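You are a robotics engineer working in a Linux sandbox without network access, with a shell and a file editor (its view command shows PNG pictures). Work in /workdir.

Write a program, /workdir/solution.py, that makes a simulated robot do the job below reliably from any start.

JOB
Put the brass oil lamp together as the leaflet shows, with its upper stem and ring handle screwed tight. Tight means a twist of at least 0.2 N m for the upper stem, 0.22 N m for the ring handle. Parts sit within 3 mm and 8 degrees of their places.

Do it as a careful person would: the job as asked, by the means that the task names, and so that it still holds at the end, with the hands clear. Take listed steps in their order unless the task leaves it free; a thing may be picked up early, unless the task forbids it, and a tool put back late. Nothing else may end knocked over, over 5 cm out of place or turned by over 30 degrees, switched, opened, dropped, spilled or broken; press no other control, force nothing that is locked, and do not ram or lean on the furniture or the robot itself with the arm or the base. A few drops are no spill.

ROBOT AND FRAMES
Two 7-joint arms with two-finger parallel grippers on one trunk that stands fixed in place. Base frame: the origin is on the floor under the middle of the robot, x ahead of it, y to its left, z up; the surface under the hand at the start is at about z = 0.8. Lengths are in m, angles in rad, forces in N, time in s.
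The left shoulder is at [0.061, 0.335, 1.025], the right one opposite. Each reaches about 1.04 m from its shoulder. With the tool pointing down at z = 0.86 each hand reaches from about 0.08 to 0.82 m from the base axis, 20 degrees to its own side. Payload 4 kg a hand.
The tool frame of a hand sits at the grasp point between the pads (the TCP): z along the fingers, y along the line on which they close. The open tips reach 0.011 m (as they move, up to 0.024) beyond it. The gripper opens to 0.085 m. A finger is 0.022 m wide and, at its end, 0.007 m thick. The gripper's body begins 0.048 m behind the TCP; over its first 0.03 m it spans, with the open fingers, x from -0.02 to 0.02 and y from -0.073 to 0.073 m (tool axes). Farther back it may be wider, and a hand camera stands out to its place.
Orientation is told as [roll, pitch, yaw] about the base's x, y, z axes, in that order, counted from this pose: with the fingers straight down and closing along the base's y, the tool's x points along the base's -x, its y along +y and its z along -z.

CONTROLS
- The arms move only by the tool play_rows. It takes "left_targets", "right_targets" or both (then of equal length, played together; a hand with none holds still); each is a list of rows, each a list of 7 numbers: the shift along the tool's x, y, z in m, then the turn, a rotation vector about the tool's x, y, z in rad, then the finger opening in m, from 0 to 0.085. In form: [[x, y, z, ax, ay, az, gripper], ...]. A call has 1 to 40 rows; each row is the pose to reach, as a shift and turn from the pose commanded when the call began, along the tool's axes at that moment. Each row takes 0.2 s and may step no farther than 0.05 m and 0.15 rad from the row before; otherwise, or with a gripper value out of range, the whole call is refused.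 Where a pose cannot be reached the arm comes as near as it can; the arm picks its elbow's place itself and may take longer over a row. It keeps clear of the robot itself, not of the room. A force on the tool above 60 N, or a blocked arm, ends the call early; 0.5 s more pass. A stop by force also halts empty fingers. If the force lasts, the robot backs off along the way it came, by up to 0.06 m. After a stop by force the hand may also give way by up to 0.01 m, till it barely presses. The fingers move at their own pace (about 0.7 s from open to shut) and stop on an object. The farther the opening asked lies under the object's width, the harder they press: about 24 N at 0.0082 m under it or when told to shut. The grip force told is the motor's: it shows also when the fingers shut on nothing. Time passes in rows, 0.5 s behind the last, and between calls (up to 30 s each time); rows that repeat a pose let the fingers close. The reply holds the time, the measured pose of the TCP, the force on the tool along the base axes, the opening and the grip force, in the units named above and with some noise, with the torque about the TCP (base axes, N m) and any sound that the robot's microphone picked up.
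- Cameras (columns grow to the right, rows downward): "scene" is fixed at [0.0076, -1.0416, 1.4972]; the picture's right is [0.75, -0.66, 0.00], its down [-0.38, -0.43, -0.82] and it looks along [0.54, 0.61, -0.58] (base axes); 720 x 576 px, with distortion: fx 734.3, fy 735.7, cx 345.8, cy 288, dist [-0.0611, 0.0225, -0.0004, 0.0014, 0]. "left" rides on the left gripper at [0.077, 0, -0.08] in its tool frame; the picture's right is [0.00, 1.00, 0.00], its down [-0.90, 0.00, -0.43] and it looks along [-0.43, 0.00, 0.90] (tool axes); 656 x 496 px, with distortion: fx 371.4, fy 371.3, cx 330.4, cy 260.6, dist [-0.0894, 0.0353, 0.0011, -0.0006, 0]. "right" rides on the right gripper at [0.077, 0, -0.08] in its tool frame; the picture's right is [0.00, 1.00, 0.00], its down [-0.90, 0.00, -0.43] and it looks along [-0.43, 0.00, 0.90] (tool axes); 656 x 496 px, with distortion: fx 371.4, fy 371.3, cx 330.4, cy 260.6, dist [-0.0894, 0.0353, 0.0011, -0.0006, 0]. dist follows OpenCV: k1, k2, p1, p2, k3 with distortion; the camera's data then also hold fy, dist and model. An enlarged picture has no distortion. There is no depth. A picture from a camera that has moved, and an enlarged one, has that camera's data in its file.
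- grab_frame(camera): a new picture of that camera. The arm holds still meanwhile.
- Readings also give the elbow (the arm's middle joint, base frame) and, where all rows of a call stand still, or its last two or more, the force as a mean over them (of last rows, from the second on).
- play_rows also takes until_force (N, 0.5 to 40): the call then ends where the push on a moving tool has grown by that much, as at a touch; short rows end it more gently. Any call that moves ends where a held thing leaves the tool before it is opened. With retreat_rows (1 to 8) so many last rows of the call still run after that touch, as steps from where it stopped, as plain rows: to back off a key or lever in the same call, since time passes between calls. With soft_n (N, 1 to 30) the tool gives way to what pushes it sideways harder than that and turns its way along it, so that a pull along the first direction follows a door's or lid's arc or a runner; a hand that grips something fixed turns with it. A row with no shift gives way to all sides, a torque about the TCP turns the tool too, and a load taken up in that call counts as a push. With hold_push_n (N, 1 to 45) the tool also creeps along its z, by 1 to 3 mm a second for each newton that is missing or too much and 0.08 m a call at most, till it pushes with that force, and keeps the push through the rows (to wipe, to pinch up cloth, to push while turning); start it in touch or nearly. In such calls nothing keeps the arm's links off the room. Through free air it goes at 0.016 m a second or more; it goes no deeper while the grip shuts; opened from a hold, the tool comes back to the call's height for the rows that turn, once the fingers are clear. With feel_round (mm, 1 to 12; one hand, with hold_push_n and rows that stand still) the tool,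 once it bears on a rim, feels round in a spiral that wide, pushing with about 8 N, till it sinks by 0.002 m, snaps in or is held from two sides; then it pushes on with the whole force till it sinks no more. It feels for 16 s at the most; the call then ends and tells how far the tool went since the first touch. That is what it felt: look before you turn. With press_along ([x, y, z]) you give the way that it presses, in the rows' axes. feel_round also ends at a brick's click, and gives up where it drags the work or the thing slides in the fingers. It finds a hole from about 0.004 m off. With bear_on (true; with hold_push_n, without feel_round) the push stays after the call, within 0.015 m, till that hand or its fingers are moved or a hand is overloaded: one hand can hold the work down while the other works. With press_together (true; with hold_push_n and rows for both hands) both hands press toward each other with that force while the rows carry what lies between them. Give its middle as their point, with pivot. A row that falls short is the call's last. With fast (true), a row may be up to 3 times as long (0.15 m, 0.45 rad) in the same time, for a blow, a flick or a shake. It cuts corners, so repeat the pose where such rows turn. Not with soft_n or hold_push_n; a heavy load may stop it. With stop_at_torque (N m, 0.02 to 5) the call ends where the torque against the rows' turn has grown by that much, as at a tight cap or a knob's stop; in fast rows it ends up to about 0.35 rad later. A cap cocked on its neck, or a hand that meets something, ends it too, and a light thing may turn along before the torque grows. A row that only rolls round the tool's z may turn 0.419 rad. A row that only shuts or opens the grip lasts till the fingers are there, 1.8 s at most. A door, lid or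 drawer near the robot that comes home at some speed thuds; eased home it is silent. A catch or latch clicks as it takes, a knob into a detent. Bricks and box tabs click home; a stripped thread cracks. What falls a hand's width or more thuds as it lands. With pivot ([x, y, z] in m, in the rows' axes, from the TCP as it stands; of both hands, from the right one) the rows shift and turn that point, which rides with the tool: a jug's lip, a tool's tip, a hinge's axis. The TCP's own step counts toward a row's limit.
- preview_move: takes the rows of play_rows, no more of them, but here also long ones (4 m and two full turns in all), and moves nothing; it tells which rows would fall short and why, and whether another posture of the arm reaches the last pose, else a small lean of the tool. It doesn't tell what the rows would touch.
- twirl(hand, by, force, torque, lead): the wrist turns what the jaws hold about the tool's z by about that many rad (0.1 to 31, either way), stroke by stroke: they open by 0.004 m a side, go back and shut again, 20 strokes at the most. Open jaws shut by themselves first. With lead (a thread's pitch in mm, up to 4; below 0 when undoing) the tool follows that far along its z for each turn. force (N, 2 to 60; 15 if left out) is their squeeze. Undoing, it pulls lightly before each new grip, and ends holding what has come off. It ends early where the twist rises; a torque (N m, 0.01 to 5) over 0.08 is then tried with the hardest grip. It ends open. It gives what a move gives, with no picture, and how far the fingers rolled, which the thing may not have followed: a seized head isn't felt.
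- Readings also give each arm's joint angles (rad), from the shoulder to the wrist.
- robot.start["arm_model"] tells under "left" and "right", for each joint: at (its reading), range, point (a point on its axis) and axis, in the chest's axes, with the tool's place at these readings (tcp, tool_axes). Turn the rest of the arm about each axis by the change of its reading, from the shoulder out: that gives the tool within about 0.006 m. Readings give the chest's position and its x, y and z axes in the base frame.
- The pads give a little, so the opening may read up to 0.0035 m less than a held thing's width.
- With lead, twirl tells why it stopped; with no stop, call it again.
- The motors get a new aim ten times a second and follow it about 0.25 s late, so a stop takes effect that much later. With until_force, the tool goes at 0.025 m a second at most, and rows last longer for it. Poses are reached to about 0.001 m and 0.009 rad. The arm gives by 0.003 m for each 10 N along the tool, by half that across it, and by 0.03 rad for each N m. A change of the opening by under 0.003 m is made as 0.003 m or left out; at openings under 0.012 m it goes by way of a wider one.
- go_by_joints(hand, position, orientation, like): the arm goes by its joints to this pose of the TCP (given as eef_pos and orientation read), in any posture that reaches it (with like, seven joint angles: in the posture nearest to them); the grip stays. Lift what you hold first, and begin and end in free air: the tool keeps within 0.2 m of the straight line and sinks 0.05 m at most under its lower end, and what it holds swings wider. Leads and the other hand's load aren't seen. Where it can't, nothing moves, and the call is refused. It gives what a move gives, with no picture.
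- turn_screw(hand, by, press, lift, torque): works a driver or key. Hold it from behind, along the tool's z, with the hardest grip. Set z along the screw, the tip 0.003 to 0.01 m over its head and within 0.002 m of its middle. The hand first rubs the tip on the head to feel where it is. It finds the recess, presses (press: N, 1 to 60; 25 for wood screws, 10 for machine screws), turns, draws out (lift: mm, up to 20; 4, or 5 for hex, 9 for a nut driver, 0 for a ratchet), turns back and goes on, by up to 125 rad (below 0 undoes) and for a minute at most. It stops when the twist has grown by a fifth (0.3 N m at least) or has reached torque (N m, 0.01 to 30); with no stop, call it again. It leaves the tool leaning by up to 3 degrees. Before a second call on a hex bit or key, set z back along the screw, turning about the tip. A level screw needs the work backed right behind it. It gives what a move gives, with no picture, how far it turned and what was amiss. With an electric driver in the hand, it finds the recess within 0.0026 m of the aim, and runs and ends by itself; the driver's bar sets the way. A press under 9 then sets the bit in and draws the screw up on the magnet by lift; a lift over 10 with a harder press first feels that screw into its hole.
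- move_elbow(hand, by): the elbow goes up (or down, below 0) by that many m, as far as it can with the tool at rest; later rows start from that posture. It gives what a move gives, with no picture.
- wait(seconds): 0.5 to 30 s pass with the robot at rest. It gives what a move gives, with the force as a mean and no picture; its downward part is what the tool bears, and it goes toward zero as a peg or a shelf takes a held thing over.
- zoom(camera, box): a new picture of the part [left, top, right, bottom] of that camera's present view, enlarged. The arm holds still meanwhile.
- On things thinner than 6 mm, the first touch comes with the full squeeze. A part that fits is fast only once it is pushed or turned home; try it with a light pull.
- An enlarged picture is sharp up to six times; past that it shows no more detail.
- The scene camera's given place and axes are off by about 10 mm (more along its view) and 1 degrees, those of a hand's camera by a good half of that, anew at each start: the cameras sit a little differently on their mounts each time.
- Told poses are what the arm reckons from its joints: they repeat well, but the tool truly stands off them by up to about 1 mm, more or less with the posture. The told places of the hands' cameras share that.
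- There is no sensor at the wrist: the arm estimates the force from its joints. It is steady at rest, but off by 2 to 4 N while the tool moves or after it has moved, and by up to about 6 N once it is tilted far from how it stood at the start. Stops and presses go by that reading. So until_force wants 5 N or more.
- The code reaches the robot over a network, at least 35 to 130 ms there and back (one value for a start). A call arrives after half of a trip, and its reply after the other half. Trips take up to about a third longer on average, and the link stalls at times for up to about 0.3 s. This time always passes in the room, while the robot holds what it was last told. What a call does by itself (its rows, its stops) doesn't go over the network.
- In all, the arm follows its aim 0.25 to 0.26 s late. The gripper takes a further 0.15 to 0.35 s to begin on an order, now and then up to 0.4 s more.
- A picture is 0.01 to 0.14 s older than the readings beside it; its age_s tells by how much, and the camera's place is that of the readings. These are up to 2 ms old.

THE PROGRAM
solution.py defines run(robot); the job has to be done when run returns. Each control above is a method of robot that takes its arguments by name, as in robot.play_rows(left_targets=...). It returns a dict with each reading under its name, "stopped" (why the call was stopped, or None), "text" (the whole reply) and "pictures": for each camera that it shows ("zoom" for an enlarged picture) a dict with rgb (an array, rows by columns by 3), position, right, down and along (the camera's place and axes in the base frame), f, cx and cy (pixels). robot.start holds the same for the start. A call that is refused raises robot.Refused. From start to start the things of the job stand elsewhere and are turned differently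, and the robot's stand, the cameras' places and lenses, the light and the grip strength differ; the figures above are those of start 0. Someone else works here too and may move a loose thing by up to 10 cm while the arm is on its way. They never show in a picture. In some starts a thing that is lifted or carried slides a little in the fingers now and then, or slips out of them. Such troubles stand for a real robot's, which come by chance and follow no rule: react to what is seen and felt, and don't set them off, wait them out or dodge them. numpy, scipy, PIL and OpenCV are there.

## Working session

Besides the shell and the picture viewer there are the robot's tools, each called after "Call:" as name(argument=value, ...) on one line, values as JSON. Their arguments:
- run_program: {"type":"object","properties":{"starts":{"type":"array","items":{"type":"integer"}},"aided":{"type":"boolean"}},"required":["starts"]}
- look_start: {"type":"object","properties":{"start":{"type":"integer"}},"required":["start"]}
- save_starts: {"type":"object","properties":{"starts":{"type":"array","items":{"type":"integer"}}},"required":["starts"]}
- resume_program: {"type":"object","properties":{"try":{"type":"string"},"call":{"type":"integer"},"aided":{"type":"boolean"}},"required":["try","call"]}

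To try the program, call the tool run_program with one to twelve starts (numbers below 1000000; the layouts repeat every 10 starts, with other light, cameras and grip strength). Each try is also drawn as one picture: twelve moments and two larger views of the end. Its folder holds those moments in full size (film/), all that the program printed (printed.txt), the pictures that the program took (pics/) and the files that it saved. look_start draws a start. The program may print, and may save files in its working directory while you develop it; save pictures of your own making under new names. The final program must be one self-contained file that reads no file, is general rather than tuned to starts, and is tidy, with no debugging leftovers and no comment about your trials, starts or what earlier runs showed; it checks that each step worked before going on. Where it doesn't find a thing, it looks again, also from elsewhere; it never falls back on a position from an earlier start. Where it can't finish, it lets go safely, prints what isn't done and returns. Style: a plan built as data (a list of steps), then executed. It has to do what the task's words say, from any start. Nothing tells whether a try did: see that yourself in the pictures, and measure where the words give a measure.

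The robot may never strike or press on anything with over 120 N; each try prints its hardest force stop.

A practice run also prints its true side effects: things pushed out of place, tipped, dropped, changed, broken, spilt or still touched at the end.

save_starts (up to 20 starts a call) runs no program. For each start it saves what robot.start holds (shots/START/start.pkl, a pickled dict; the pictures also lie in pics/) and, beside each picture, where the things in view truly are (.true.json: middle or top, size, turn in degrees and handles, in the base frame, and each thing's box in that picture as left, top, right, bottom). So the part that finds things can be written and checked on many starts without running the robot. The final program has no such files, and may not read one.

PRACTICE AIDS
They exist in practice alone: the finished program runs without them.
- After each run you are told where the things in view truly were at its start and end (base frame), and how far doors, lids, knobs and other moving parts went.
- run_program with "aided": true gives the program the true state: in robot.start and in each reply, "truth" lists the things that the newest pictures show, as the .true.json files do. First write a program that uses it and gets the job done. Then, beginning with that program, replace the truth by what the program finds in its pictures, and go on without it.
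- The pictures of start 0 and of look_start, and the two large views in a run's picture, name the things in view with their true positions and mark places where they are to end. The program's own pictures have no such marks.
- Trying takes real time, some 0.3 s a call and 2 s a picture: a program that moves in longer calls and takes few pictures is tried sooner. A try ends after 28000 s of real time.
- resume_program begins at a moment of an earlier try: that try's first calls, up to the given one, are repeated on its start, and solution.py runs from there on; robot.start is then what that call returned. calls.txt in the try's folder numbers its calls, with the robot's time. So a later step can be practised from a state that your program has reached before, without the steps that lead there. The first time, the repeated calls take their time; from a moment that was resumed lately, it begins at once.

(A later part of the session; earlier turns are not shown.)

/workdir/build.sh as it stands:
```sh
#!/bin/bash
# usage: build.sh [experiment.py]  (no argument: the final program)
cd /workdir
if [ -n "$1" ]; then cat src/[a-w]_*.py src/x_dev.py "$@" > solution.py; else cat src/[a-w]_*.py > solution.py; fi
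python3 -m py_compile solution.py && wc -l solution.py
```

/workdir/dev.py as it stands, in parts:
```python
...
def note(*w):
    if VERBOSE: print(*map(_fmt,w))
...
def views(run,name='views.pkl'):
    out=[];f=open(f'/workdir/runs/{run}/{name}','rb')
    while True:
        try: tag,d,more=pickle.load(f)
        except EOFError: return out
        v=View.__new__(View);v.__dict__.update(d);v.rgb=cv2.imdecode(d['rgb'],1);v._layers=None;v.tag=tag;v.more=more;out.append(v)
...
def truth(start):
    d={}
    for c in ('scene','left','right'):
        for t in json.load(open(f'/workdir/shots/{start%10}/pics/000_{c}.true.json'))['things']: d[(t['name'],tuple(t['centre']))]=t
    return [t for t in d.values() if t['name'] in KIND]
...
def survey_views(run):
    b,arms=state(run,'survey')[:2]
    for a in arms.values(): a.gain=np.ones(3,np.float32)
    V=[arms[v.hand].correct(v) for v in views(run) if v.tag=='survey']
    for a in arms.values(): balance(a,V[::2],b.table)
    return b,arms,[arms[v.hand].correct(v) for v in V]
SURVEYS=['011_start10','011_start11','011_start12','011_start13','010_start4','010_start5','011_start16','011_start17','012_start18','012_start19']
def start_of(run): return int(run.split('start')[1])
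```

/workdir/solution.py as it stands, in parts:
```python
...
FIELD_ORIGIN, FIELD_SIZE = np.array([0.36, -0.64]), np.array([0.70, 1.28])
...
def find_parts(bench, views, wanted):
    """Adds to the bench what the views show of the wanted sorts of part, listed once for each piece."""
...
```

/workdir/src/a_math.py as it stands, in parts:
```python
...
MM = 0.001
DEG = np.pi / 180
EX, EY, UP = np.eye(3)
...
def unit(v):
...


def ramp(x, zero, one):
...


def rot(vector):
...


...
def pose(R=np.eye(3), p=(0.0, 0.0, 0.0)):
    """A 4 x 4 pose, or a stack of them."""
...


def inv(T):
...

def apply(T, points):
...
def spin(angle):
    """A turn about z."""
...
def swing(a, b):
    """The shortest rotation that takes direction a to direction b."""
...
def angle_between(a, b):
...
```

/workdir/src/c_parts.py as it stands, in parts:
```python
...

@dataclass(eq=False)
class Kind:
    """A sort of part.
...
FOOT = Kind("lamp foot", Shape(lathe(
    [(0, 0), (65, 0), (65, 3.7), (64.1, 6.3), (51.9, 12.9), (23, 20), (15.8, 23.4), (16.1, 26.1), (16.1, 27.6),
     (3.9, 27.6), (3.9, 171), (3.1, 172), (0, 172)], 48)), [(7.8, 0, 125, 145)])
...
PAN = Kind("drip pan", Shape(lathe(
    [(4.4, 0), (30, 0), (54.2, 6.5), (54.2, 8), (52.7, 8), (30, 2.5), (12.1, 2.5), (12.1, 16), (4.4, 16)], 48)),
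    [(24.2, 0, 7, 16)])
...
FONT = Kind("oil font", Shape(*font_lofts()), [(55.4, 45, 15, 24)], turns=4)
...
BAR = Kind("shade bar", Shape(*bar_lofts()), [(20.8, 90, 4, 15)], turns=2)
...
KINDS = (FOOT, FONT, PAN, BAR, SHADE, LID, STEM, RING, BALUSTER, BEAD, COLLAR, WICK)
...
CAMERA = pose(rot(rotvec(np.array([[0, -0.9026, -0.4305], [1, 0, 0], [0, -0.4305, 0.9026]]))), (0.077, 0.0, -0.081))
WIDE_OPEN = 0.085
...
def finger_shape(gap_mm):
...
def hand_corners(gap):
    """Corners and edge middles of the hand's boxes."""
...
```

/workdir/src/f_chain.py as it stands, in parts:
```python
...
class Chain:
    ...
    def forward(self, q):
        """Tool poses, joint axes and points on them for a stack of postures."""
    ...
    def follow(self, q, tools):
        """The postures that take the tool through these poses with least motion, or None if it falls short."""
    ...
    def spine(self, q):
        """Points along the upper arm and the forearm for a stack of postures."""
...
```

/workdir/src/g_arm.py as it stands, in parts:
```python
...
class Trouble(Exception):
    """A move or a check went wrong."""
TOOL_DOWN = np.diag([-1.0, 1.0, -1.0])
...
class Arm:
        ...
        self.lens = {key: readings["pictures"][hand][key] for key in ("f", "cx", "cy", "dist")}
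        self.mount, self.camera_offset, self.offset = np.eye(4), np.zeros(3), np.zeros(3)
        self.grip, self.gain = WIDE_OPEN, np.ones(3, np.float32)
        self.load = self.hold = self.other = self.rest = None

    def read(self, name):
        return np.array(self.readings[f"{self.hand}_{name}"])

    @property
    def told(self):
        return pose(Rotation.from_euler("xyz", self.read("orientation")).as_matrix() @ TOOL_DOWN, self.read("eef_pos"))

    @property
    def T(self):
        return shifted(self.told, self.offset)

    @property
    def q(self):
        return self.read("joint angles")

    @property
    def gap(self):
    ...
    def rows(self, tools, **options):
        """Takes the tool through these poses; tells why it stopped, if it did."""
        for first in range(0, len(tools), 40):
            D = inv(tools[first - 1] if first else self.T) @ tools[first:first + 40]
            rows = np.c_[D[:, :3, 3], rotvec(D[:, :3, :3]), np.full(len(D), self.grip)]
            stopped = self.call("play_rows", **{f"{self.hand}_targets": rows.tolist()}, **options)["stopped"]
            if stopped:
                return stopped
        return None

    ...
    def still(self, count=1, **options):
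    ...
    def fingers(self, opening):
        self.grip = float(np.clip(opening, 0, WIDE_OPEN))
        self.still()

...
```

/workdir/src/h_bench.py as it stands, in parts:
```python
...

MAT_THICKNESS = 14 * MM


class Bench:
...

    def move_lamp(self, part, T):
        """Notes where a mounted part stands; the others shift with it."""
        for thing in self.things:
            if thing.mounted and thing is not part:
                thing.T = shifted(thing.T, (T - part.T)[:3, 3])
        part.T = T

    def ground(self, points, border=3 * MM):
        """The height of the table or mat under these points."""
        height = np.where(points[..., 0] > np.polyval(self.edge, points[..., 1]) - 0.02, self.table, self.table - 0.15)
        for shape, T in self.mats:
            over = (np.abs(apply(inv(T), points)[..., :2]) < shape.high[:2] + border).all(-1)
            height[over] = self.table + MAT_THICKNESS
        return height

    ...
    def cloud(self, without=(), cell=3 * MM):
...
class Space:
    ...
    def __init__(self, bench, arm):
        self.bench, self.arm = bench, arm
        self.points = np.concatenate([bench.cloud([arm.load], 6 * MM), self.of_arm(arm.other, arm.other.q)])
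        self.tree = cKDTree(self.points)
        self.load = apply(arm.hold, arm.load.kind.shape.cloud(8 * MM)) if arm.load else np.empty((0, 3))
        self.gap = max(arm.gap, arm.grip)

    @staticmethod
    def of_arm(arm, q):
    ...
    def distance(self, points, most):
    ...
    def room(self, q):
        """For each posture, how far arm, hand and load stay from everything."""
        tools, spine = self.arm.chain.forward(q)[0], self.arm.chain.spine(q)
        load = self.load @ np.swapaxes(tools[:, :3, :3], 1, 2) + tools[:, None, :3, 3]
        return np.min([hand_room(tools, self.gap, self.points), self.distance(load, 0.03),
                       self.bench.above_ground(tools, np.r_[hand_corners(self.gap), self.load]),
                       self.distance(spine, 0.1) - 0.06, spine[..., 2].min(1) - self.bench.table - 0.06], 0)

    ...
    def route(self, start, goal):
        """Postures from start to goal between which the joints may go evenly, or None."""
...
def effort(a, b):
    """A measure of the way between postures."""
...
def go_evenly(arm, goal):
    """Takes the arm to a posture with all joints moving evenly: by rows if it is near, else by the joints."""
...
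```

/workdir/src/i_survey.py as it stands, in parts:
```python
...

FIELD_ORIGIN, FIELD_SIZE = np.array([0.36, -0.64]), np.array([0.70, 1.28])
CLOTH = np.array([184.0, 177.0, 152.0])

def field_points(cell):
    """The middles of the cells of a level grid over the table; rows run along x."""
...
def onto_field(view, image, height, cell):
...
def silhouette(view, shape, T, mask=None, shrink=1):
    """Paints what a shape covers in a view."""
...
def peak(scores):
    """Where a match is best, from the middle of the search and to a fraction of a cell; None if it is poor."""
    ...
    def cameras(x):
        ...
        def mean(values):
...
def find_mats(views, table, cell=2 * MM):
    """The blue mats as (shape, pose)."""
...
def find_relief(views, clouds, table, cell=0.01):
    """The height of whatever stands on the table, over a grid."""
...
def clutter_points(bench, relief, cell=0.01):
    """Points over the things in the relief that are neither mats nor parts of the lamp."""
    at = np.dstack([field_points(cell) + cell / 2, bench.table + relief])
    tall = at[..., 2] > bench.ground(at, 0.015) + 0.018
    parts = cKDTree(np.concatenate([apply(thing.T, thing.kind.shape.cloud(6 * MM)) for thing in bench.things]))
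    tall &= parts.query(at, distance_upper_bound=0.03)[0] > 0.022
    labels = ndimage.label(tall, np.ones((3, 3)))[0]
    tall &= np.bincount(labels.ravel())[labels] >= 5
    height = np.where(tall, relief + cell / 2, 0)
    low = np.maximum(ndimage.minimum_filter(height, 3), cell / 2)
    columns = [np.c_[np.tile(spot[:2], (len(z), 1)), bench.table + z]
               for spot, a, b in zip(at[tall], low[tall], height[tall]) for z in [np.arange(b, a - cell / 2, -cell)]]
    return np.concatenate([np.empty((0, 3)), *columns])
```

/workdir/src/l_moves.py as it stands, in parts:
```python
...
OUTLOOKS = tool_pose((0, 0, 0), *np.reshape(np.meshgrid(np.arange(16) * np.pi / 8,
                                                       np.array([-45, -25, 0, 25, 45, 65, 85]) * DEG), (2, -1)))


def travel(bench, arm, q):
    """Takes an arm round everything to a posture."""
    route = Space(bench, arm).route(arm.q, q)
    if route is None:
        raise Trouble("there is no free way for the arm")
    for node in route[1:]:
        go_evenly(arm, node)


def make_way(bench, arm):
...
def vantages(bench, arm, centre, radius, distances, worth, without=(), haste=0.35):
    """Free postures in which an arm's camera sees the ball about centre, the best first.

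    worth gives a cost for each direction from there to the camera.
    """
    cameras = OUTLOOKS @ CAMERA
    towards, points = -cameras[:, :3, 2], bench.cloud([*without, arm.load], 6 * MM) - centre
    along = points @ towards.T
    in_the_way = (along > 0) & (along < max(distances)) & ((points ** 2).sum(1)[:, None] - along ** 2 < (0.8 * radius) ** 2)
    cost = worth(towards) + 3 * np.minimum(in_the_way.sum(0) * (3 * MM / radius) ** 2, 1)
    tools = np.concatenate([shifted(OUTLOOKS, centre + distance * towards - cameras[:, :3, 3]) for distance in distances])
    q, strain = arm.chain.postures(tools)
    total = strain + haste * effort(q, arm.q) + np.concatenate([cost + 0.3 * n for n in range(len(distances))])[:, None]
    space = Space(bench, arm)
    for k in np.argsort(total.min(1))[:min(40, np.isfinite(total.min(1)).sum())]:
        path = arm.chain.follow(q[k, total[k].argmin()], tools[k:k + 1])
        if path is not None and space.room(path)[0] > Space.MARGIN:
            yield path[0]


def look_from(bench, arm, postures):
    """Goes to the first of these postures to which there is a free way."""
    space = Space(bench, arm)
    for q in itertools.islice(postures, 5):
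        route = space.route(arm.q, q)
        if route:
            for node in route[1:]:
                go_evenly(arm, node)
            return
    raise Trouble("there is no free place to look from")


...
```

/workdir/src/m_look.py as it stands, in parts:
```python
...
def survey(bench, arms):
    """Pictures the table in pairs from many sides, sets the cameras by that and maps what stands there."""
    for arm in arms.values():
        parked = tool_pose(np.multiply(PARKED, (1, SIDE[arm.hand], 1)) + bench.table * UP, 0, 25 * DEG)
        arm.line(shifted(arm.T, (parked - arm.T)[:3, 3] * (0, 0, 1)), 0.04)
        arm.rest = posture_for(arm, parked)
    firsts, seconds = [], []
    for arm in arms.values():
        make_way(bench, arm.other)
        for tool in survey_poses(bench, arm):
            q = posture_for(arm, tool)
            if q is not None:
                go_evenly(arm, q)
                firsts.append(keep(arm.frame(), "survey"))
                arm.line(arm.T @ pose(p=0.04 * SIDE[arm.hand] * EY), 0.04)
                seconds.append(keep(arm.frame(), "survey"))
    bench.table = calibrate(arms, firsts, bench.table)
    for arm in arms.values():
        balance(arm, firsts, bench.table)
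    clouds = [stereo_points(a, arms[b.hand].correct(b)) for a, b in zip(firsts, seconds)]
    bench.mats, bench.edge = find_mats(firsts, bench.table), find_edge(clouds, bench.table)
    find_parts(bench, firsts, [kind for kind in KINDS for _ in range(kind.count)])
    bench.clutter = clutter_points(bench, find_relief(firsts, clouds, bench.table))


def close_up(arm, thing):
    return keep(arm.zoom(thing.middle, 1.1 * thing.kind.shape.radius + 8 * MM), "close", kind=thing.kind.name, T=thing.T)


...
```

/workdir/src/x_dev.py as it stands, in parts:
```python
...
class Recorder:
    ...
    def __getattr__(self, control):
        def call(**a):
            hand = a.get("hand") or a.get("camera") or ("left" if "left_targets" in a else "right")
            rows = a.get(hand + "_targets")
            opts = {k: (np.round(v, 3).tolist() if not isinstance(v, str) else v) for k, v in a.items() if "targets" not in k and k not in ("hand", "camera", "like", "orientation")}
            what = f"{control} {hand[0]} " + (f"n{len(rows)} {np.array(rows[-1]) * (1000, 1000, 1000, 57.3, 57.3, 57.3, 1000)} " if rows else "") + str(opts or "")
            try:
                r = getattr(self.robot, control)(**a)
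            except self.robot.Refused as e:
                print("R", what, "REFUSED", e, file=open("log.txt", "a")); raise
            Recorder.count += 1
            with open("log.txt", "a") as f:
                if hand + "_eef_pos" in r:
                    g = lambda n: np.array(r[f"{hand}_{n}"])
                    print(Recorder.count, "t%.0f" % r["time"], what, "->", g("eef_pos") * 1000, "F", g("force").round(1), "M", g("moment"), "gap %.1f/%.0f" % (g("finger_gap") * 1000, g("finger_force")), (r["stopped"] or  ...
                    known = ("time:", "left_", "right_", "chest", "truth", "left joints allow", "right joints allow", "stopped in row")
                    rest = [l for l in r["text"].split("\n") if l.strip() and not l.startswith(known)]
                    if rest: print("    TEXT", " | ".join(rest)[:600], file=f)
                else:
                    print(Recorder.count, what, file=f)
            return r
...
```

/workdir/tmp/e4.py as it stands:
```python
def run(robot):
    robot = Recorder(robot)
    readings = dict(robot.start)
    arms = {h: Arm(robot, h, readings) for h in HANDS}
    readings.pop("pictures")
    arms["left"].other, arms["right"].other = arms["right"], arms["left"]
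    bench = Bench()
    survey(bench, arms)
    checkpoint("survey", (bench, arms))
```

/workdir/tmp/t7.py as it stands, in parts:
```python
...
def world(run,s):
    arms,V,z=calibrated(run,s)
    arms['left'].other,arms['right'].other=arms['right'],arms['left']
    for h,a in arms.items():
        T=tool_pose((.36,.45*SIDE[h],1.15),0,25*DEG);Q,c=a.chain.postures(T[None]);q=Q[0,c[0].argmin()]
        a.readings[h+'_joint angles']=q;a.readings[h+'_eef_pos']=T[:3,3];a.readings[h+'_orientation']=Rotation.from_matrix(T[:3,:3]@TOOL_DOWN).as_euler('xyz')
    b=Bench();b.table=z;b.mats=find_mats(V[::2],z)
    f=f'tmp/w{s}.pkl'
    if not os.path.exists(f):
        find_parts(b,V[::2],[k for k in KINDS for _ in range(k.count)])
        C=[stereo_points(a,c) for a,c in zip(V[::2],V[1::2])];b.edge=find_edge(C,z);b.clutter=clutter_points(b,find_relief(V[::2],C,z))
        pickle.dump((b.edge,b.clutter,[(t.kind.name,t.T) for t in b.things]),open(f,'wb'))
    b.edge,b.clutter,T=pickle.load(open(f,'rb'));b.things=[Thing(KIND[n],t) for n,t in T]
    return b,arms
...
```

View /workdir/tmp/a.png

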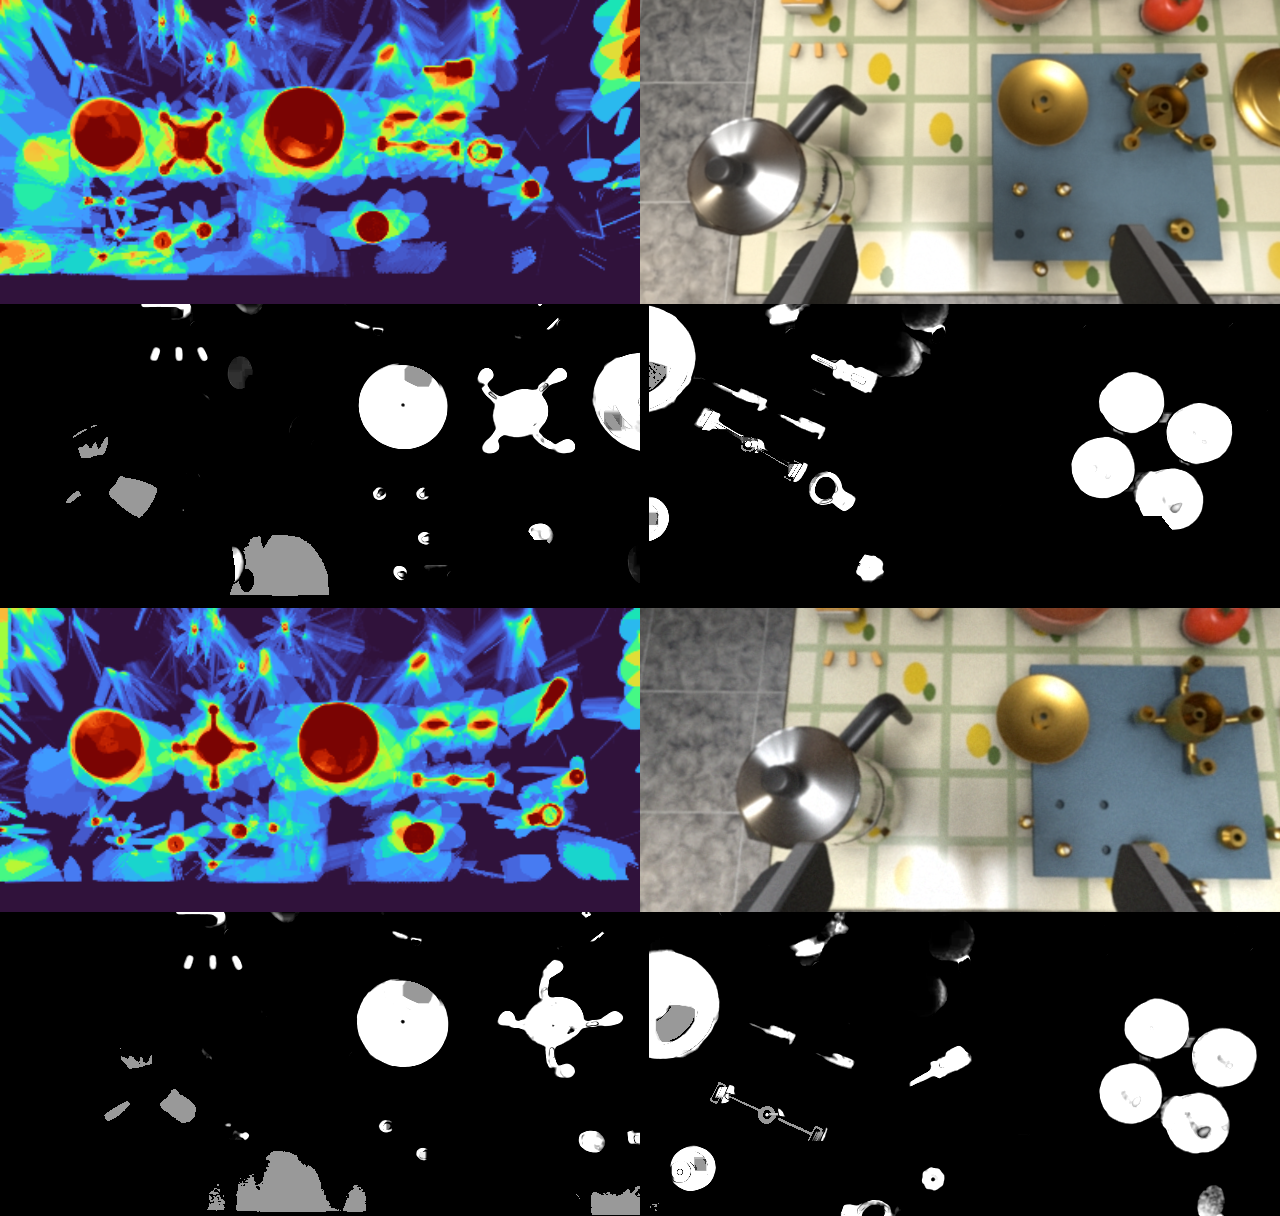

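```bash
cd /workdir && cp src/j_find.py tmp/j_find_old.txt && cat > src/j_find.py <<'E'


# ---------------------------------------------------------------- where wide pictures show brass

PLAN_CELL = 2.5 * MM
LARGE = (FOOT, FONT, PAN, BAR)


@dataclass
class Site:
    """A place that deserves a close look, with the sorts of part that may lie there."""
    centre: np.ndarray
    radius: float
    kinds: list
    views: list = field(default_factory=list)


def brass_plan(bench, views):
    """For each cell of the table's plan, how well the views agree that brass stands over it, and at what height."""
    heights = bench.table + np.arange(6, 50, 2.5) * MM
    total = np.zeros((len(heights), *field_points(PLAN_CELL).shape), np.uint16)
    for view in views:
        covered = np.zeros(view.size[::-1], np.uint8)
        for thing in bench.things:
            silhouette(view, *thing.body, covered)
        for layer, z in zip(total, heights):
            layer += onto_field(view, view.brass * (1 - covered[..., None]), z, PLAN_CELL)
    brass = total[..., 0] / np.maximum(total[..., 1], np.float32(640))
    brass *= heights[:, None, None] > bench.ground(np.dstack([field_points(PLAN_CELL), brass[0]])) + 4 * MM
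    return brass.max(0), np.tensordot(heights, brass ** 6, 1) / (brass ** 6 + 1e-9).sum(0)


def footprint(points, shape):
    """Marks the cells of a plan under points that are given from its corner."""
    mask = np.zeros(shape, np.uint8)
    mask[tuple(np.clip((points[:, :2] / PLAN_CELL).round().astype(int), 0, np.array(shape) - 1).T)] = 1
    return cv2.morphologyEx(mask, cv2.MORPH_CLOSE, np.ones((3, 3)))


def find_sites(bench, views, wanted):
    """Places where the wanted sorts of part may lie, the likeliest first."""
    plan, height = brass_plan(bench, views)
    spots, sites = np.dstack([field_points(PLAN_CELL), height]), []

    def claim(points):
        plan[cv2.dilate(footprint(points - (*FIELD_ORIGIN, 0), plan.shape), np.ones((5, 5))) > 0] = 0.3

    for thing in bench.things:
        claim(apply(thing.T, thing.kind.shape.cloud(2 * MM)))
    for kind in (kind for kind in LARGE if kind in wanted):
        matches = []
        for turn in spin(np.arange(0, 2 * np.pi / kind.turns, 4 * DEG) if kind.turns else np.zeros(1)):
            inside = footprint(apply(turn, kind.shape.cloud(2 * MM)) + 32 * PLAN_CELL, (65, 65))
            beside = cv2.dilate(inside, np.ones((7, 7))) - cv2.dilate(inside, np.ones((3, 3)))
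            score = cv2.filter2D(plan, -1, inside / inside.sum() - beside / beside.sum())
            matches.append((score.max(), spots[np.unravel_index(score.argmax(), plan.shape)], turn))
        score, centre, turn = max(matches, key=lambda match: match[0])
        note("large", kind.name, score, centre)
        if score > 0.15:
            claim(apply(turn, kind.shape.cloud(2 * MM)) + centre)
            sites.append(Site(np.r_[centre[:2], bench.ground(centre[None])[0] + kind.height / 2], kind.shape.radius + 0.012, [kind]))
    small, peaks = list(dict.fromkeys(kind for kind in wanted if kind not in LARGE)), []
    smooth = cv2.GaussianBlur(plan, (0, 0), 0.8) * (bench.ground(spots, 0.3) > bench.table) * (bench.ground(spots) >= bench.table)
    while small and smooth.max() > 0.55:
        top = np.unravel_index(smooth.argmax(), plan.shape)
        labels = ndimage.label(smooth > smooth[top] - 0.15)[0]
        blob = (labels == labels[top]) & (np.linalg.norm((spots - spots[top])[..., :2], axis=2) < 0.075)
        if ndimage.distance_transform_edt(blob).max() * PLAN_CELL < 0.033:
            centre = spots[blob].mean(0)
            near_mat = np.mean([bench.ground(centre[None], border)[0] > bench.table for border in (0.03, 0.06, 0.1, 0.15)])
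            peaks.append((smooth[top] + 0.3 * near_mat, Site(centre, 0.05, small)))
        labels = ndimage.label(smooth > 0.5)[0]
        smooth[cv2.dilate(blob.astype(np.uint8), np.ones((5, 5))) > 0] = 0
        smooth[(labels == labels[top]) & (cv2.dilate(blob.astype(np.uint8), np.ones((13, 13))) > 0)] = 0
    note([round(p[0], 2) for p in sorted(peaks, key=lambda peak: -peak[0])])
    return sites + [site for _, site in sorted(peaks, key=lambda peak: -peak[0])]


@functools.cache
def resting(kind):
    """The rotations in which a sort of part stays put on a level top, the upright one first."""
    centre = kind.shape.cloud(2.5 * MM).mean(0)
    planes = ConvexHull(kind.shape.vertices - centre).equations
    under = -planes[:, :3] * planes[:, 3:]
    steady = planes[(under @ planes[:, :3].T + planes[:, 3]).max(1) < 0.05 * MM]
    downs = [-UP]
    for down in steady[np.argsort(-steady[:, 3]), :3]:
        alike = spin(np.arange(0, 1, 1 / (kind.turns or 72)) * 2 * np.pi)[:, :3, :3] @ down
        alike = np.r_[alike, alike * (1, 1, -1)] if kind.flips else alike
        if kind is not FOOT and angle_between(alike[:, None], downs).min() > 20 * DEG:
            downs.append(down)
    return [swing(down, -UP) for down in downs]


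LEVEL, LOOSE = (4 * MM, 4 * MM, 1.5 * MM, 0.005, 0.005, 0.2), (4 * MM,) * 3 + (0.2,) * 3
E
cat > tmp/t10.py <<'E'
from tmp.t3 import *
import multiprocessing as mp,io,contextlib,dev
dev.VERBOSE=len(sys.argv)>1
def one(run):
  f=io.StringIO()
  with contextlib.redirect_stdout(f):
    b,arms,V=survey_views(run);z=b.table;t0=time.time()
    b.mats=find_mats(V[::2],z);b.things=[];S=find_sites(b,V[::2],[k for k in KINDS for _ in range(k.count)])
    out=[]
    for t in truth(start_of(run)):
        c=[(np.linalg.norm(s.centre-t['centre']),n) for n,s in enumerate(S) if KIND[t['name']] in s.kinds];d,n=min(c)
        out.append(f"{t['name'].split()[-1]}:{n}/{d*1000:.0f}")
    print(run,len(S),round(time.time()-t0,1),*out)
  return f.getvalue()
if __name__=='__main__':
  for o in mp.Pool(2).imap(one,[r for r in SURVEYS if not sys.argv[1:] or r[-1] in sys.argv[1:]]): print(o,end='')
  print({k.name:[round(np.degrees(np.arccos(R[2,2]))) for R in resting(k)] for k in KINDS})
E
python3 -m tmp.t10
```

```text
011_start10 36 2.8 foot:0/4 baluster:8/2 pan:2/4 bead:7/3 font:1/0 holder:12/2 holder:11/1 holder:14/1 holder:13/0 lid:15/6 bar:3/3 collar:6/7 shade:10/17 shade:9/17 stem:4/15 handle:5/17
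011_start11 40 2.7 foot:0/5 baluster:7/1 pan:2/13 bead:11/3 font:1/0 holder:13/1 holder:15/2 holder:14/7 holder:17/2 lid:4/3 bar:3/4 collar:9/6 shade:10/16 shade:8/18 stem:6/18 handle:5/14
011_start12 40 2.9 foot:0/5 baluster:10/1 pan:2/5 bead:8/3 font:1/1 holder:13/7 holder:12/2 holder:14/1 holder:15/2 lid:4/5 bar:3/3 collar:9/7 shade:6/16 shade:7/17 stem:11/14 handle:5/16
011_start13 37 2.6 foot:0/4 baluster:14/2 pan:2/4 bead:8/4 font:1/2 holder:16/2 holder:11/5 holder:10/5 holder:12/6 lid:6/4 bar:3/0 collar:13/8 shade:7/17 shade:9/18 stem:4/16 handle:5/17
010_start4 41 2.6 foot:0/4 baluster:11/4 pan:2/4 bead:9/4 font:1/0 holder:14/2 holder:12/4 holder:13/2 holder:15/1 lid:5/5 bar:3/3 collar:10/7 shade:8/17 shade:7/17 stem:4/10 handle:6/19
010_start5 36 2.8 foot:0/3 baluster:10/3 pan:2/6 bead:9/3 font:1/0 holder:12/2 holder:13/4 holder:11/4 holder:14/2 lid:4/4 bar:3/1 collar:8/7 shade:7/17 shade:6/17 stem:5/21 handle:5/27
011_start16 40 2.5 foot:0/3 baluster:11/1 pan:2/3 bead:9/4 font:1/3 holder:14/7 holder:13/4 holder:12/3 holder:15/2 lid:4/4 bar:3/3 collar:10/7 shade:8/15 shade:7/16 stem:5/12 handle:6/15
011_start17 38 2.8 foot:0/4 baluster:12/1 pan:2/2 bead:9/2 font:1/0 holder:14/2 holder:11/3 holder:15/1 holder:13/4 lid:6/4 bar:3/1 collar:10/6 shade:8/16 shade:7/16 stem:4/18 handle:5/3
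012_start18 40 2.4 foot:0/5 baluster:10/2 pan:2/6 bead:12/5 font:1/1 holder:13/4 holder:15/2 holder:11/5 holder:14/3 lid:5/3 bar:3/3 collar:9/4 shade:8/17 shade:7/16 stem:4/17 handle:6/16
012_start19 45 2.8 foot:0/4 baluster:11/2 pan:2/4 bead:9/4 font:1/1 holder:10/4 holder:13/1 holder:16/2 holder:14/1 lid:5/4 bar:3/1 collar:4/5 shade:8/16 shade:7/16 stem:12/12 handle:6/17
{'lamp foot': [0], 'oil font': [0, 180], 'drip pan': [0, 180], 'shade bar': [0, 180, 90, 90], 'lamp shade': [0, 91, 81, 60, 111, 159], 'font lid': [0, 180, 133], 'upper stem': [0, 93, 180], 'ring handle': [0, 101], 'baluster': [0, 95, 180], 'brass bead': [0, 132, 90], 'fluted collar': [0, 180, 90], 'wick holder': [0, 90, 180]}
```

```bash
cd /workdir && python3 - <<'E'
s=open('src/h_bench.py').read()
s=s.replace('''    def move_lamp(''','''    @property
    def missing(self):
        """The sorts of part whose place is not known, once for each piece."""
        return [kind for kind in KINDS for _ in range(kind.count - sum(thing.kind is kind for thing in self.things))]

    def move_lamp(''')
s=s.replace('''        height = np.where(points[..., 0] > np.polyval(self.edge, points[..., 1]) - 0.02, self.table, self.table - 0.15)
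''','''        unseen = (np.abs(points[..., 1]) > FIELD_SIZE[1] / 2) | (points[..., 0] > FIELD_ORIGIN[0] + FIELD_SIZE[0] - 0.05)
        height = self.table + np.where(points[..., 0] > np.polyval(self.edge, points[..., 1]) - 0.02, 0.33 * unseen, -0.15)
''')
s=s.replace('''        self.gap = max(arm.gap, arm.grip)
''','''        self.gap = max(arm.gap, arm.grip)
        self.headroom = max((kind.height for kind in bench.missing), default=0.0)
''')
s=s.replace('''np.r_[hand_corners(self.gap), self.load]),
                       self.distance(spine, 0.1) - 0.06, spine[..., 2].min(1) - self.bench.table - 0.06], 0)''','''np.r_[hand_corners(self.gap), self.load]) - self.headroom,
                       self.distance(spine, 0.1) - 0.06, (spine[..., 2] - self.bench.ground(spine)).min(1) - 0.06], 0)''')
s=s.replace("MAT_THICKNESS = 14 * MM\n","MAT_THICKNESS = 14 * MM\nFIELD_ORIGIN, FIELD_SIZE = np.array([0.36, -0.64]), np.array([0.70, 1.28])\n")
open('src/h_bench.py','w').write(s)
s=open('src/i_survey.py').read()
s=s.replace("FIELD_ORIGIN, FIELD_SIZE = np.array([0.36, -0.64]), np.array([0.70, 1.28])\n","")
s=s.replace("parts = cKDTree(np.concatenate([apply(thing.T, thing.kind.shape.cloud(6 * MM)) for thing in bench.things]))","parts = cKDTree(np.concatenate([np.empty((0, 3))] + [apply(thing.T, thing.kind.shape.cloud(6 * MM)) for thing in bench.things]))")
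open('src/i_survey.py','w').write(s)
s=open('src/j_find.py').read()
s=s.replace("(bench.ground(spots, 0.3) > bench.table) * (bench.ground(spots) >= bench.table)","(np.abs(bench.ground(spots) - bench.table) < 0.05)")
open('src/j_find.py','w').write(s)
s=open('src/m_look.py').read()
a=s.index("    find_parts(bench");b=s.index("def close_up")
s=s[:a]+'''    relief = find_relief(firsts, clouds, bench.table)
    bench.clutter = clutter_points(bench, relief)
    sites = find_sites(bench, firsts, bench.missing)[:len(bench.missing) + 2]
    examine(bench, arms, sites)
    bench.relief, bench.sites = relief, sites


def shows(arm, point, radius):
    """Whether a hand's camera has the ball about a point in its picture, clear of the fingers."""
    x = apply(inv(arm.T @ CAMERA), point)
    fingers = apply(inv(CAMERA), finger_shape(round(arm.gap / MM)).cloud(4 * MM))
    return (np.abs(x[:2]) + radius < x[2] * np.array([0.85, 0.62])).all() and angle_between(fingers, x).min() * x[2] > radius


def examine(bench, arms, sites, count=3):
    """Takes close pictures of each site from different sides."""
    def novelty(site, towards):
        return np.min([angle_between(towards, view.eye - site.centre) for view in site.views] + [towards[..., 0] + 9], 0)

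    middle = np.mean([T[1, 3] for _, T in bench.mats] or [0.0])
    for arm in sorted(arms.values(), key=lambda arm: -effort(arm.q, arm.rest)):
        own = [site for site in sites if (site.centre[1] > middle) == (arm.hand == "left")]
        for _ in range(count + len(own)):
            needy = [site for site in own if len(site.views) < count]
            if not needy:
                break
            seed = min(needy, key=lambda site: len(site.views))
            near = [site.centre for site in needy if np.linalg.norm(site.centre - seed.centre) < 0.25]
            make_way(bench, arm.other)
            arm.fingers(WIDE_OPEN)
            look_from(bench, arm, vantages(
                bench, arm, (seed.centre + 2 * np.mean(near, 0)) / 3, 0.04, (0.32, 0.37, 0.28) if len(near) > 1 else (0.26, 0.32, 0.37),
                lambda towards: 2 * np.abs(towards[:, 2] - 0.72) + 3 * ramp(novelty(seed, towards), 65 * DEG, 15 * DEG)))
            for site in needy:
                if shows(arm, site.centre, 0.5 * site.radius) and novelty(site, unit((arm.T @ CAMERA)[:3, 3] - site.centre)) > 25 * DEG:
                    site.views.append(arm.zoom(site.centre, site.radius))


'''+s[b:]
open('src/m_look.py','w').write(s)
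s=open('src/g_arm.py').read()
s=s.replace('''        self.grip = float(np.clip(opening, 0, WIDE_OPEN))
        self.still()''','''        opening = float(np.clip(opening, 0, WIDE_OPEN))
        if opening != self.grip:
            self.grip = opening
            self.still()''')
open('src/g_arm.py','w').write(s)
E
cat > tmp/fake.py <<'E'
"""kinematic stand-in for the robot: moves are exact, pictures blank"""
from dev import *
class FakeRobot:
    class Refused(Exception): pass
    def __init__(self,arms):
        self.arms=arms;self.n=0;self.pics=0;self.trace=[]
        for a in arms.values(): a.robot=self
    def put(self,a,q,gap=None):
        T=a.chain.forward(q[None])[0][0];h=a.hand;self.n+=1;self.trace.append((h,q))
        r={h+'_joint angles':q,h+'_eef_pos':T[:3,3],h+'_orientation':Rotation.from_matrix(T[:3,:3]@TOOL_DOWN).as_euler('xyz'),'stopped':None,'text':''}
        if gap is not None: r[h+'_finger_gap']=gap
        return r
    def play_rows(self,**k):
        h='left' if 'left_targets' in k else 'right';a=self.arms[h];R=np.array(k[h+'_targets'])
        T=a.chain.forward(a.q[None])[0][0]@pose(rot(R[:,3:6]),R[:,:3]);p=a.chain.follow(a.q,T)
        if p is None: print('FAKE falls short');p=[a.q]
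        return self.put(a,p[-1],R[-1,6])
    def go_by_joints(self,hand,position,orientation,like): return self.put(self.arms[hand],np.array(like))
    def zoom(self,camera,box):
        a=self.arms[camera];C=a.told@CAMERA;self.pics+=1
        return {'pictures':{'zoom':dict(f=1000,cx=328,cy=248,rgb=np.zeros((496,656,3),np.uint8),right=C[:3,0],down=C[:3,1],along=C[:3,2],position=C[:3,3])}}
E
cat > tmp/t12.py <<'E'
from tmp.fake import *
import dev;dev.VERBOSE=False
for run in SURVEYS[::2]:
    b,arms,V=survey_views(run);b.mats=find_mats(V[::2],b.table);b.things=[];R=FakeRobot(arms)
    S=find_sites(b,V[::2],b.missing)[:18];t=time.time();examine(b,arms,S)
    print(run,R.n,R.pics,[len(s.views) for s in S],round(time.time()-t,1),[(h[0],*a.chain.forward(q[None])[0][0,:3,3].round(2).tolist()) for h,q in R.trace for a in [arms[h]]])
E
python3 -m tmp.t12; ./build.sh tmp/e4.py
```

```text
011_start10 11 31 [0, 3, 3, 1, 0, 1, 0, 3, 3, 1, 1, 3, 3, 3, 3, 1, 1, 1] 0.9 [('r', 0.5, -0.09, 1.02), ('r', 0.47, -0.32, 1.07), ('r', 0.4, -0.45, 1.16), ('l', 0.56, 0.18, 1.04), ('l', 0.49, 0.15, 1.04), ('l', 0.39, 0.14, 1.0), ('l', 0.38, 0.07, 1.0), ('l', 0.38, 0.07, 0.95), ('l', 0.38, 0.07, 1.1), ('l', 0.45, 0.04, 1.06), ('l', 0.53, -0.0, 1.02)]
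011_start12 24 32 [0, 3, 3, 0, 1, 1, 1, 1, 3, 1, 3, 1, 3, 3, 3, 3, 1, 1] 0.9 [('r', 0.59, -0.06, 1.1), ('r', 0.59, -0.06, 1.01), ('r', 0.59, -0.06, 1.01), ('r', 0.59, -0.06, 1.01), ('r', 0.59, -0.06, 1.01), ('r', 0.59, -0.06, 1.01), ('r', 0.59, -0.06, 1.01), ('r', 0.59, -0.06, 1.01), ('r', 0.59, -0.06, 1.01), ('r', 0.59, -0.06, 1.01), ('r', 0.59, -0.06, 1.01), ('r', 0.59, -0.06, 1.01), ('r', 0.59, -0.06, 1.01), ('r', 0.59, -0.06, 1.01), ('r', 0.59, -0.06, 1.1), ('r', 0.52, -0.31, 1.13), ('r', 0.4, -0.45, 1.16), ('l', 0.62, 0.21, 1.04), ('l', 0.55, 0.19, 1.04), ('l', 0.55, 0.31, 1.03), ('l', 0.55, 0.19, 1.1), ('l', 0.52, 0.07, 1.02), ('l', 0.6, 0.2, 1.1), ('l', 0.65, 0.38, 1.02)]
010_start4 25 34 [0, 3, 3, 1, 1, 1, 1, 1, 1, 3, 0, 3, 3, 3, 3, 3, 1, 3] 1.1 [('r', 0.58, -0.11, 1.1), ('r', 0.58, -0.11, 1.01), ('r', 0.58, -0.11, 1.01), ('r', 0.58, -0.11, 1.01), ('r', 0.58, -0.11, 1.01), ('r', 0.58, -0.11, 1.01), ('r', 0.58, -0.11, 1.01), ('r', 0.58, -0.11, 1.01), ('r', 0.58, -0.11, 1.01), ('r', 0.58, -0.11, 1.01), ('r', 0.58, -0.11, 1.01), ('r', 0.58, -0.11, 1.01), ('r', 0.58, -0.11, 1.01), ('r', 0.51, -0.34, 1.2), ('r', 0.4, -0.45, 1.16), ('l', 0.61, 0.2, 1.04), ('l', 0.72, 0.35, 1.1), ('l', 0.79, 0.49, 1.02), ('l', 0.69, 0.21, 1.1), ('l', 0.52, 0.06, 1.02), ('l', 0.65, 0.12, 1.04), ('l', 0.62, 0.26, 1.1), ('l', 0.57, 0.41, 1.02), ('l', 0.64, 0.47, 1.1), ('l', 0.71, 0.53, 1.02)]
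011_start16 26 43 [1, 3, 3, 2, 2, 1, 2, 2, 2, 3, 2, 3, 3, 3, 3, 3, 2, 3] 1.1 [('r', 0.66, -0.15, 1.04), ('r', 0.64, -0.11, 1.05), ('r', 0.72, -0.24, 1.04), ('r', 0.65, -0.11, 1.1), ('r', 0.57, 0.0, 1.01), ('r', 0.57, 0.0, 1.01), ('r', 0.57, 0.0, 1.01), ('r', 0.57, 0.0, 1.01), ('r', 0.57, 0.0, 1.01), ('r', 0.57, 0.0, 1.01), ('r', 0.57, 0.0, 1.01), ('r', 0.57, 0.0, 1.01), ('r', 0.57, 0.0, 1.01), ('r', 0.53, -0.3, 1.2), ('r', 0.47, -0.39, 1.18), ('r', 0.4, -0.45, 1.16), ('l', 0.63, 0.25, 1.04), ('l', 0.56, 0.25, 1.04), ('l', 0.55, 0.36, 1.03), ('l', 0.76, 0.22, 1.03), ('l', 0.76, 0.22, 1.1), ('l', 0.59, 0.07, 1.02), ('l', 0.55, 0.34, 1.1), ('l', 0.49, 0.43, 1.05), ('l', 0.42, 0.5, 1.01), ('l', 0.57, 0.49, 1.02)]
1872 solution.pyTraceback (most recent call last):
  File "<frozen runpy>", line 203, in _run_module_as_main
  File "<frozen runpy>", line 88, in _run_code
  File "/workdir/tmp/t12.py", line 5, in <module>
    S=find_sites(b,V[::2],b.missing)[:18];t=time.time();examine(b,arms,S)
                                                        ~~~~~~~^^^^^^^^^^
  File "/workdir/src/m_look.py", line 66, in examine
    look_from(bench, arm, vantages(
    ~~~~~~~~~^^^^^^^^^^^^^^^^^^^^^^
        bench, arm, (seed.centre + 2 * np.mean(near, 0)) / 3, 0.04, (0.32, 0.37, 0.28) if len(near) > 1 else (0.26, 0.32, 0.37),
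        ^^^^^^^^^^^^^^^^^^^^^^^^^^^^^^^^^^^^^^^^^^^^^^^^^^^^^^^^^^^^^^^^^^^^^^^^^^^^^^^^^^^^^^^^^^^^^^^^^^^^^^^^^^^^^^^^^^^^^^^^
        lambda towards: 2 * np.abs(towards[:, 2] - 0.72) + 3 * ramp(novelty(seed, towards), 65 * DEG, 15 * DEG)))
        ^^^^^^^^^^^^^^^^^^^^^^^^^^^^^^^^^^^^^^^^^^^^^^^^^^^^^^^^^^^^^^^^^^^^^^^^^^^^^^^^^^^^^^^^^^^^^^^^^^^^^^^^^
  File "/workdir/src/l_moves.py", line 60, in look_from
    raise Trouble("there is no free place to look from")
dev.Trouble: there is no free place to look from
```

```bash
cd /workdir && python3 - <<'E'
s=open('src/l_moves.py').read()
s=s.replace('''    towards, points = -cameras[:, :3, 2], bench.cloud([*without, arm.load], 6 * MM) - centre
''','''    towards, points = -cameras[:, :3, :3] @ CLEAR_OF_FINGERS, bench.cloud([*without, arm.load], 6 * MM) - centre
''')
s=s.replace("(along > 0) & (along < max","(along > radius) & (along < max")
s=s.replace('''np.array([-45, -25, 0, 25, 45, 65, 85]) * DEG), (2, -1)))
''','''np.array([-50, -30, -10, 15, 35, 55, 75]) * DEG), (2, -1)))
CLEAR_OF_FINGERS = unit((0, -0.2, 1))
''')
s=s.replace('''            for node in route[1:]:
                go_evenly(arm, node)
            return
    raise Trouble("there is no free place to look from")''','''            for node in route[1:]:
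                go_evenly(arm, node)
            return True
    return False''')
s=s.replace('''there is a free way."""
    space''','''there is a free way; tells whether there was one."""
    space''')
open('src/l_moves.py','w').write(s)
s=open('src/m_look.py').read()
a=s.index("    middle = np.mean([T[1, 3]");b=s.index("def close_up")
s=s[:a]+'''    middle = np.mean([T[1, 3] for _, T in bench.mats] or [0.0])
    for arm in sorted(arms.values(), key=lambda arm: -effort(arm.q, arm.rest)):
        own = [site for site in sites if (site.centre[1] > middle) == (arm.hand == "left")]
        while own := [site for site in own if len(site.views) < count]:
            seed = min(own, key=lambda site: (len(site.views), np.linalg.norm(site.centre - np.mean([s.centre for s in own], 0))))
            had = len(seed.views)
            make_way(bench, arm.other)
            arm.fingers(WIDE_OPEN)
            look_from(bench, arm, vantages(
                bench, arm, seed.centre, 0.04, (0.33, 0.38, 0.28) if len(sites) > 1 else (0.26, 0.32, 0.38),
                lambda towards: 2 * np.abs(towards[:, 2] - 0.72) + 4 * ramp(novelty(seed, towards), 65 * DEG, 15 * DEG)))
            for site in own:
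                if shows(arm, site.centre, 0.5 * site.radius) and novelty(site, unit((arm.T @ CAMERA)[:3, 3] - site.centre)) > 22 * DEG:
                    site.views.append(arm.zoom(site.centre, site.radius))
            own = [site for site in own if site is not seed or len(site.views) > had]


'''+s[b:]
open('src/m_look.py','w').write(s)
s=open('src/j_find.py').read()
s=s.replace("@dataclass\nclass Site","@dataclass(eq=False)\nclass Site")
open('src/j_find.py','w').write(s)
s=open('src/c_parts.py').read()
s=s.replace("@dataclass(eq=False)\nclass Thing","@dataclass(eq=False)\nclass Thing")
open('src/c_parts.py','w').write(s)
E
sed -i 's/SURVEYS\[::2\]/SURVEYS/; s/,\[(h\[0\].*$/)/' tmp/t12.py; python3 -m tmp.t12; ./build.sh tmp/e4.py
```

```text
011_start10 21 54 [3, 3, 3, 3, 3, 3, 3, 3, 3, 3, 3, 3, 3, 3, 3, 3, 3, 3] 0.8
011_start11 21 54 [3, 3, 3, 3, 3, 3, 3, 3, 3, 3, 3, 3, 3, 3, 3, 3, 3, 3] 0.9
011_start12 19 54 [3, 3, 3, 3, 3, 3, 3, 3, 3, 3, 3, 3, 3, 3, 3, 3, 3, 3] 0.8
011_start13 18 54 [3, 3, 3, 3, 3, 3, 3, 3, 3, 3, 3, 3, 3, 3, 3, 3, 3, 3] 0.7
010_start4 20 53 [3, 3, 3, 3, 3, 3, 3, 3, 2, 3, 3, 3, 3, 3, 3, 3, 3, 3] 1.8
010_start5 33 51 [3, 3, 3, 3, 3, 3, 3, 3, 3, 3, 3, 3, 3, 3, 3, 3, 3, 0] 3.5
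011_start16 20 54 [3, 3, 3, 3, 3, 3, 3, 3, 3, 3, 3, 3, 3, 3, 3, 3, 3, 3] 1.1
011_start17 25 51 [3, 3, 3, 3, 3, 3, 3, 3, 3, 3, 3, 3, 3, 3, 3, 3, 3, 0] 1.3
012_start18 25 54 [3, 3, 3, 3, 3, 3, 3, 3, 3, 3, 3, 3, 3, 3, 3, 3, 3, 3] 1.2
012_start19 20 54 [3, 3, 3, 3, 3, 3, 3, 3, 3, 3, 3, 3, 3, 3, 3, 3, 3, 3] 0.8
1871 solution.py
```

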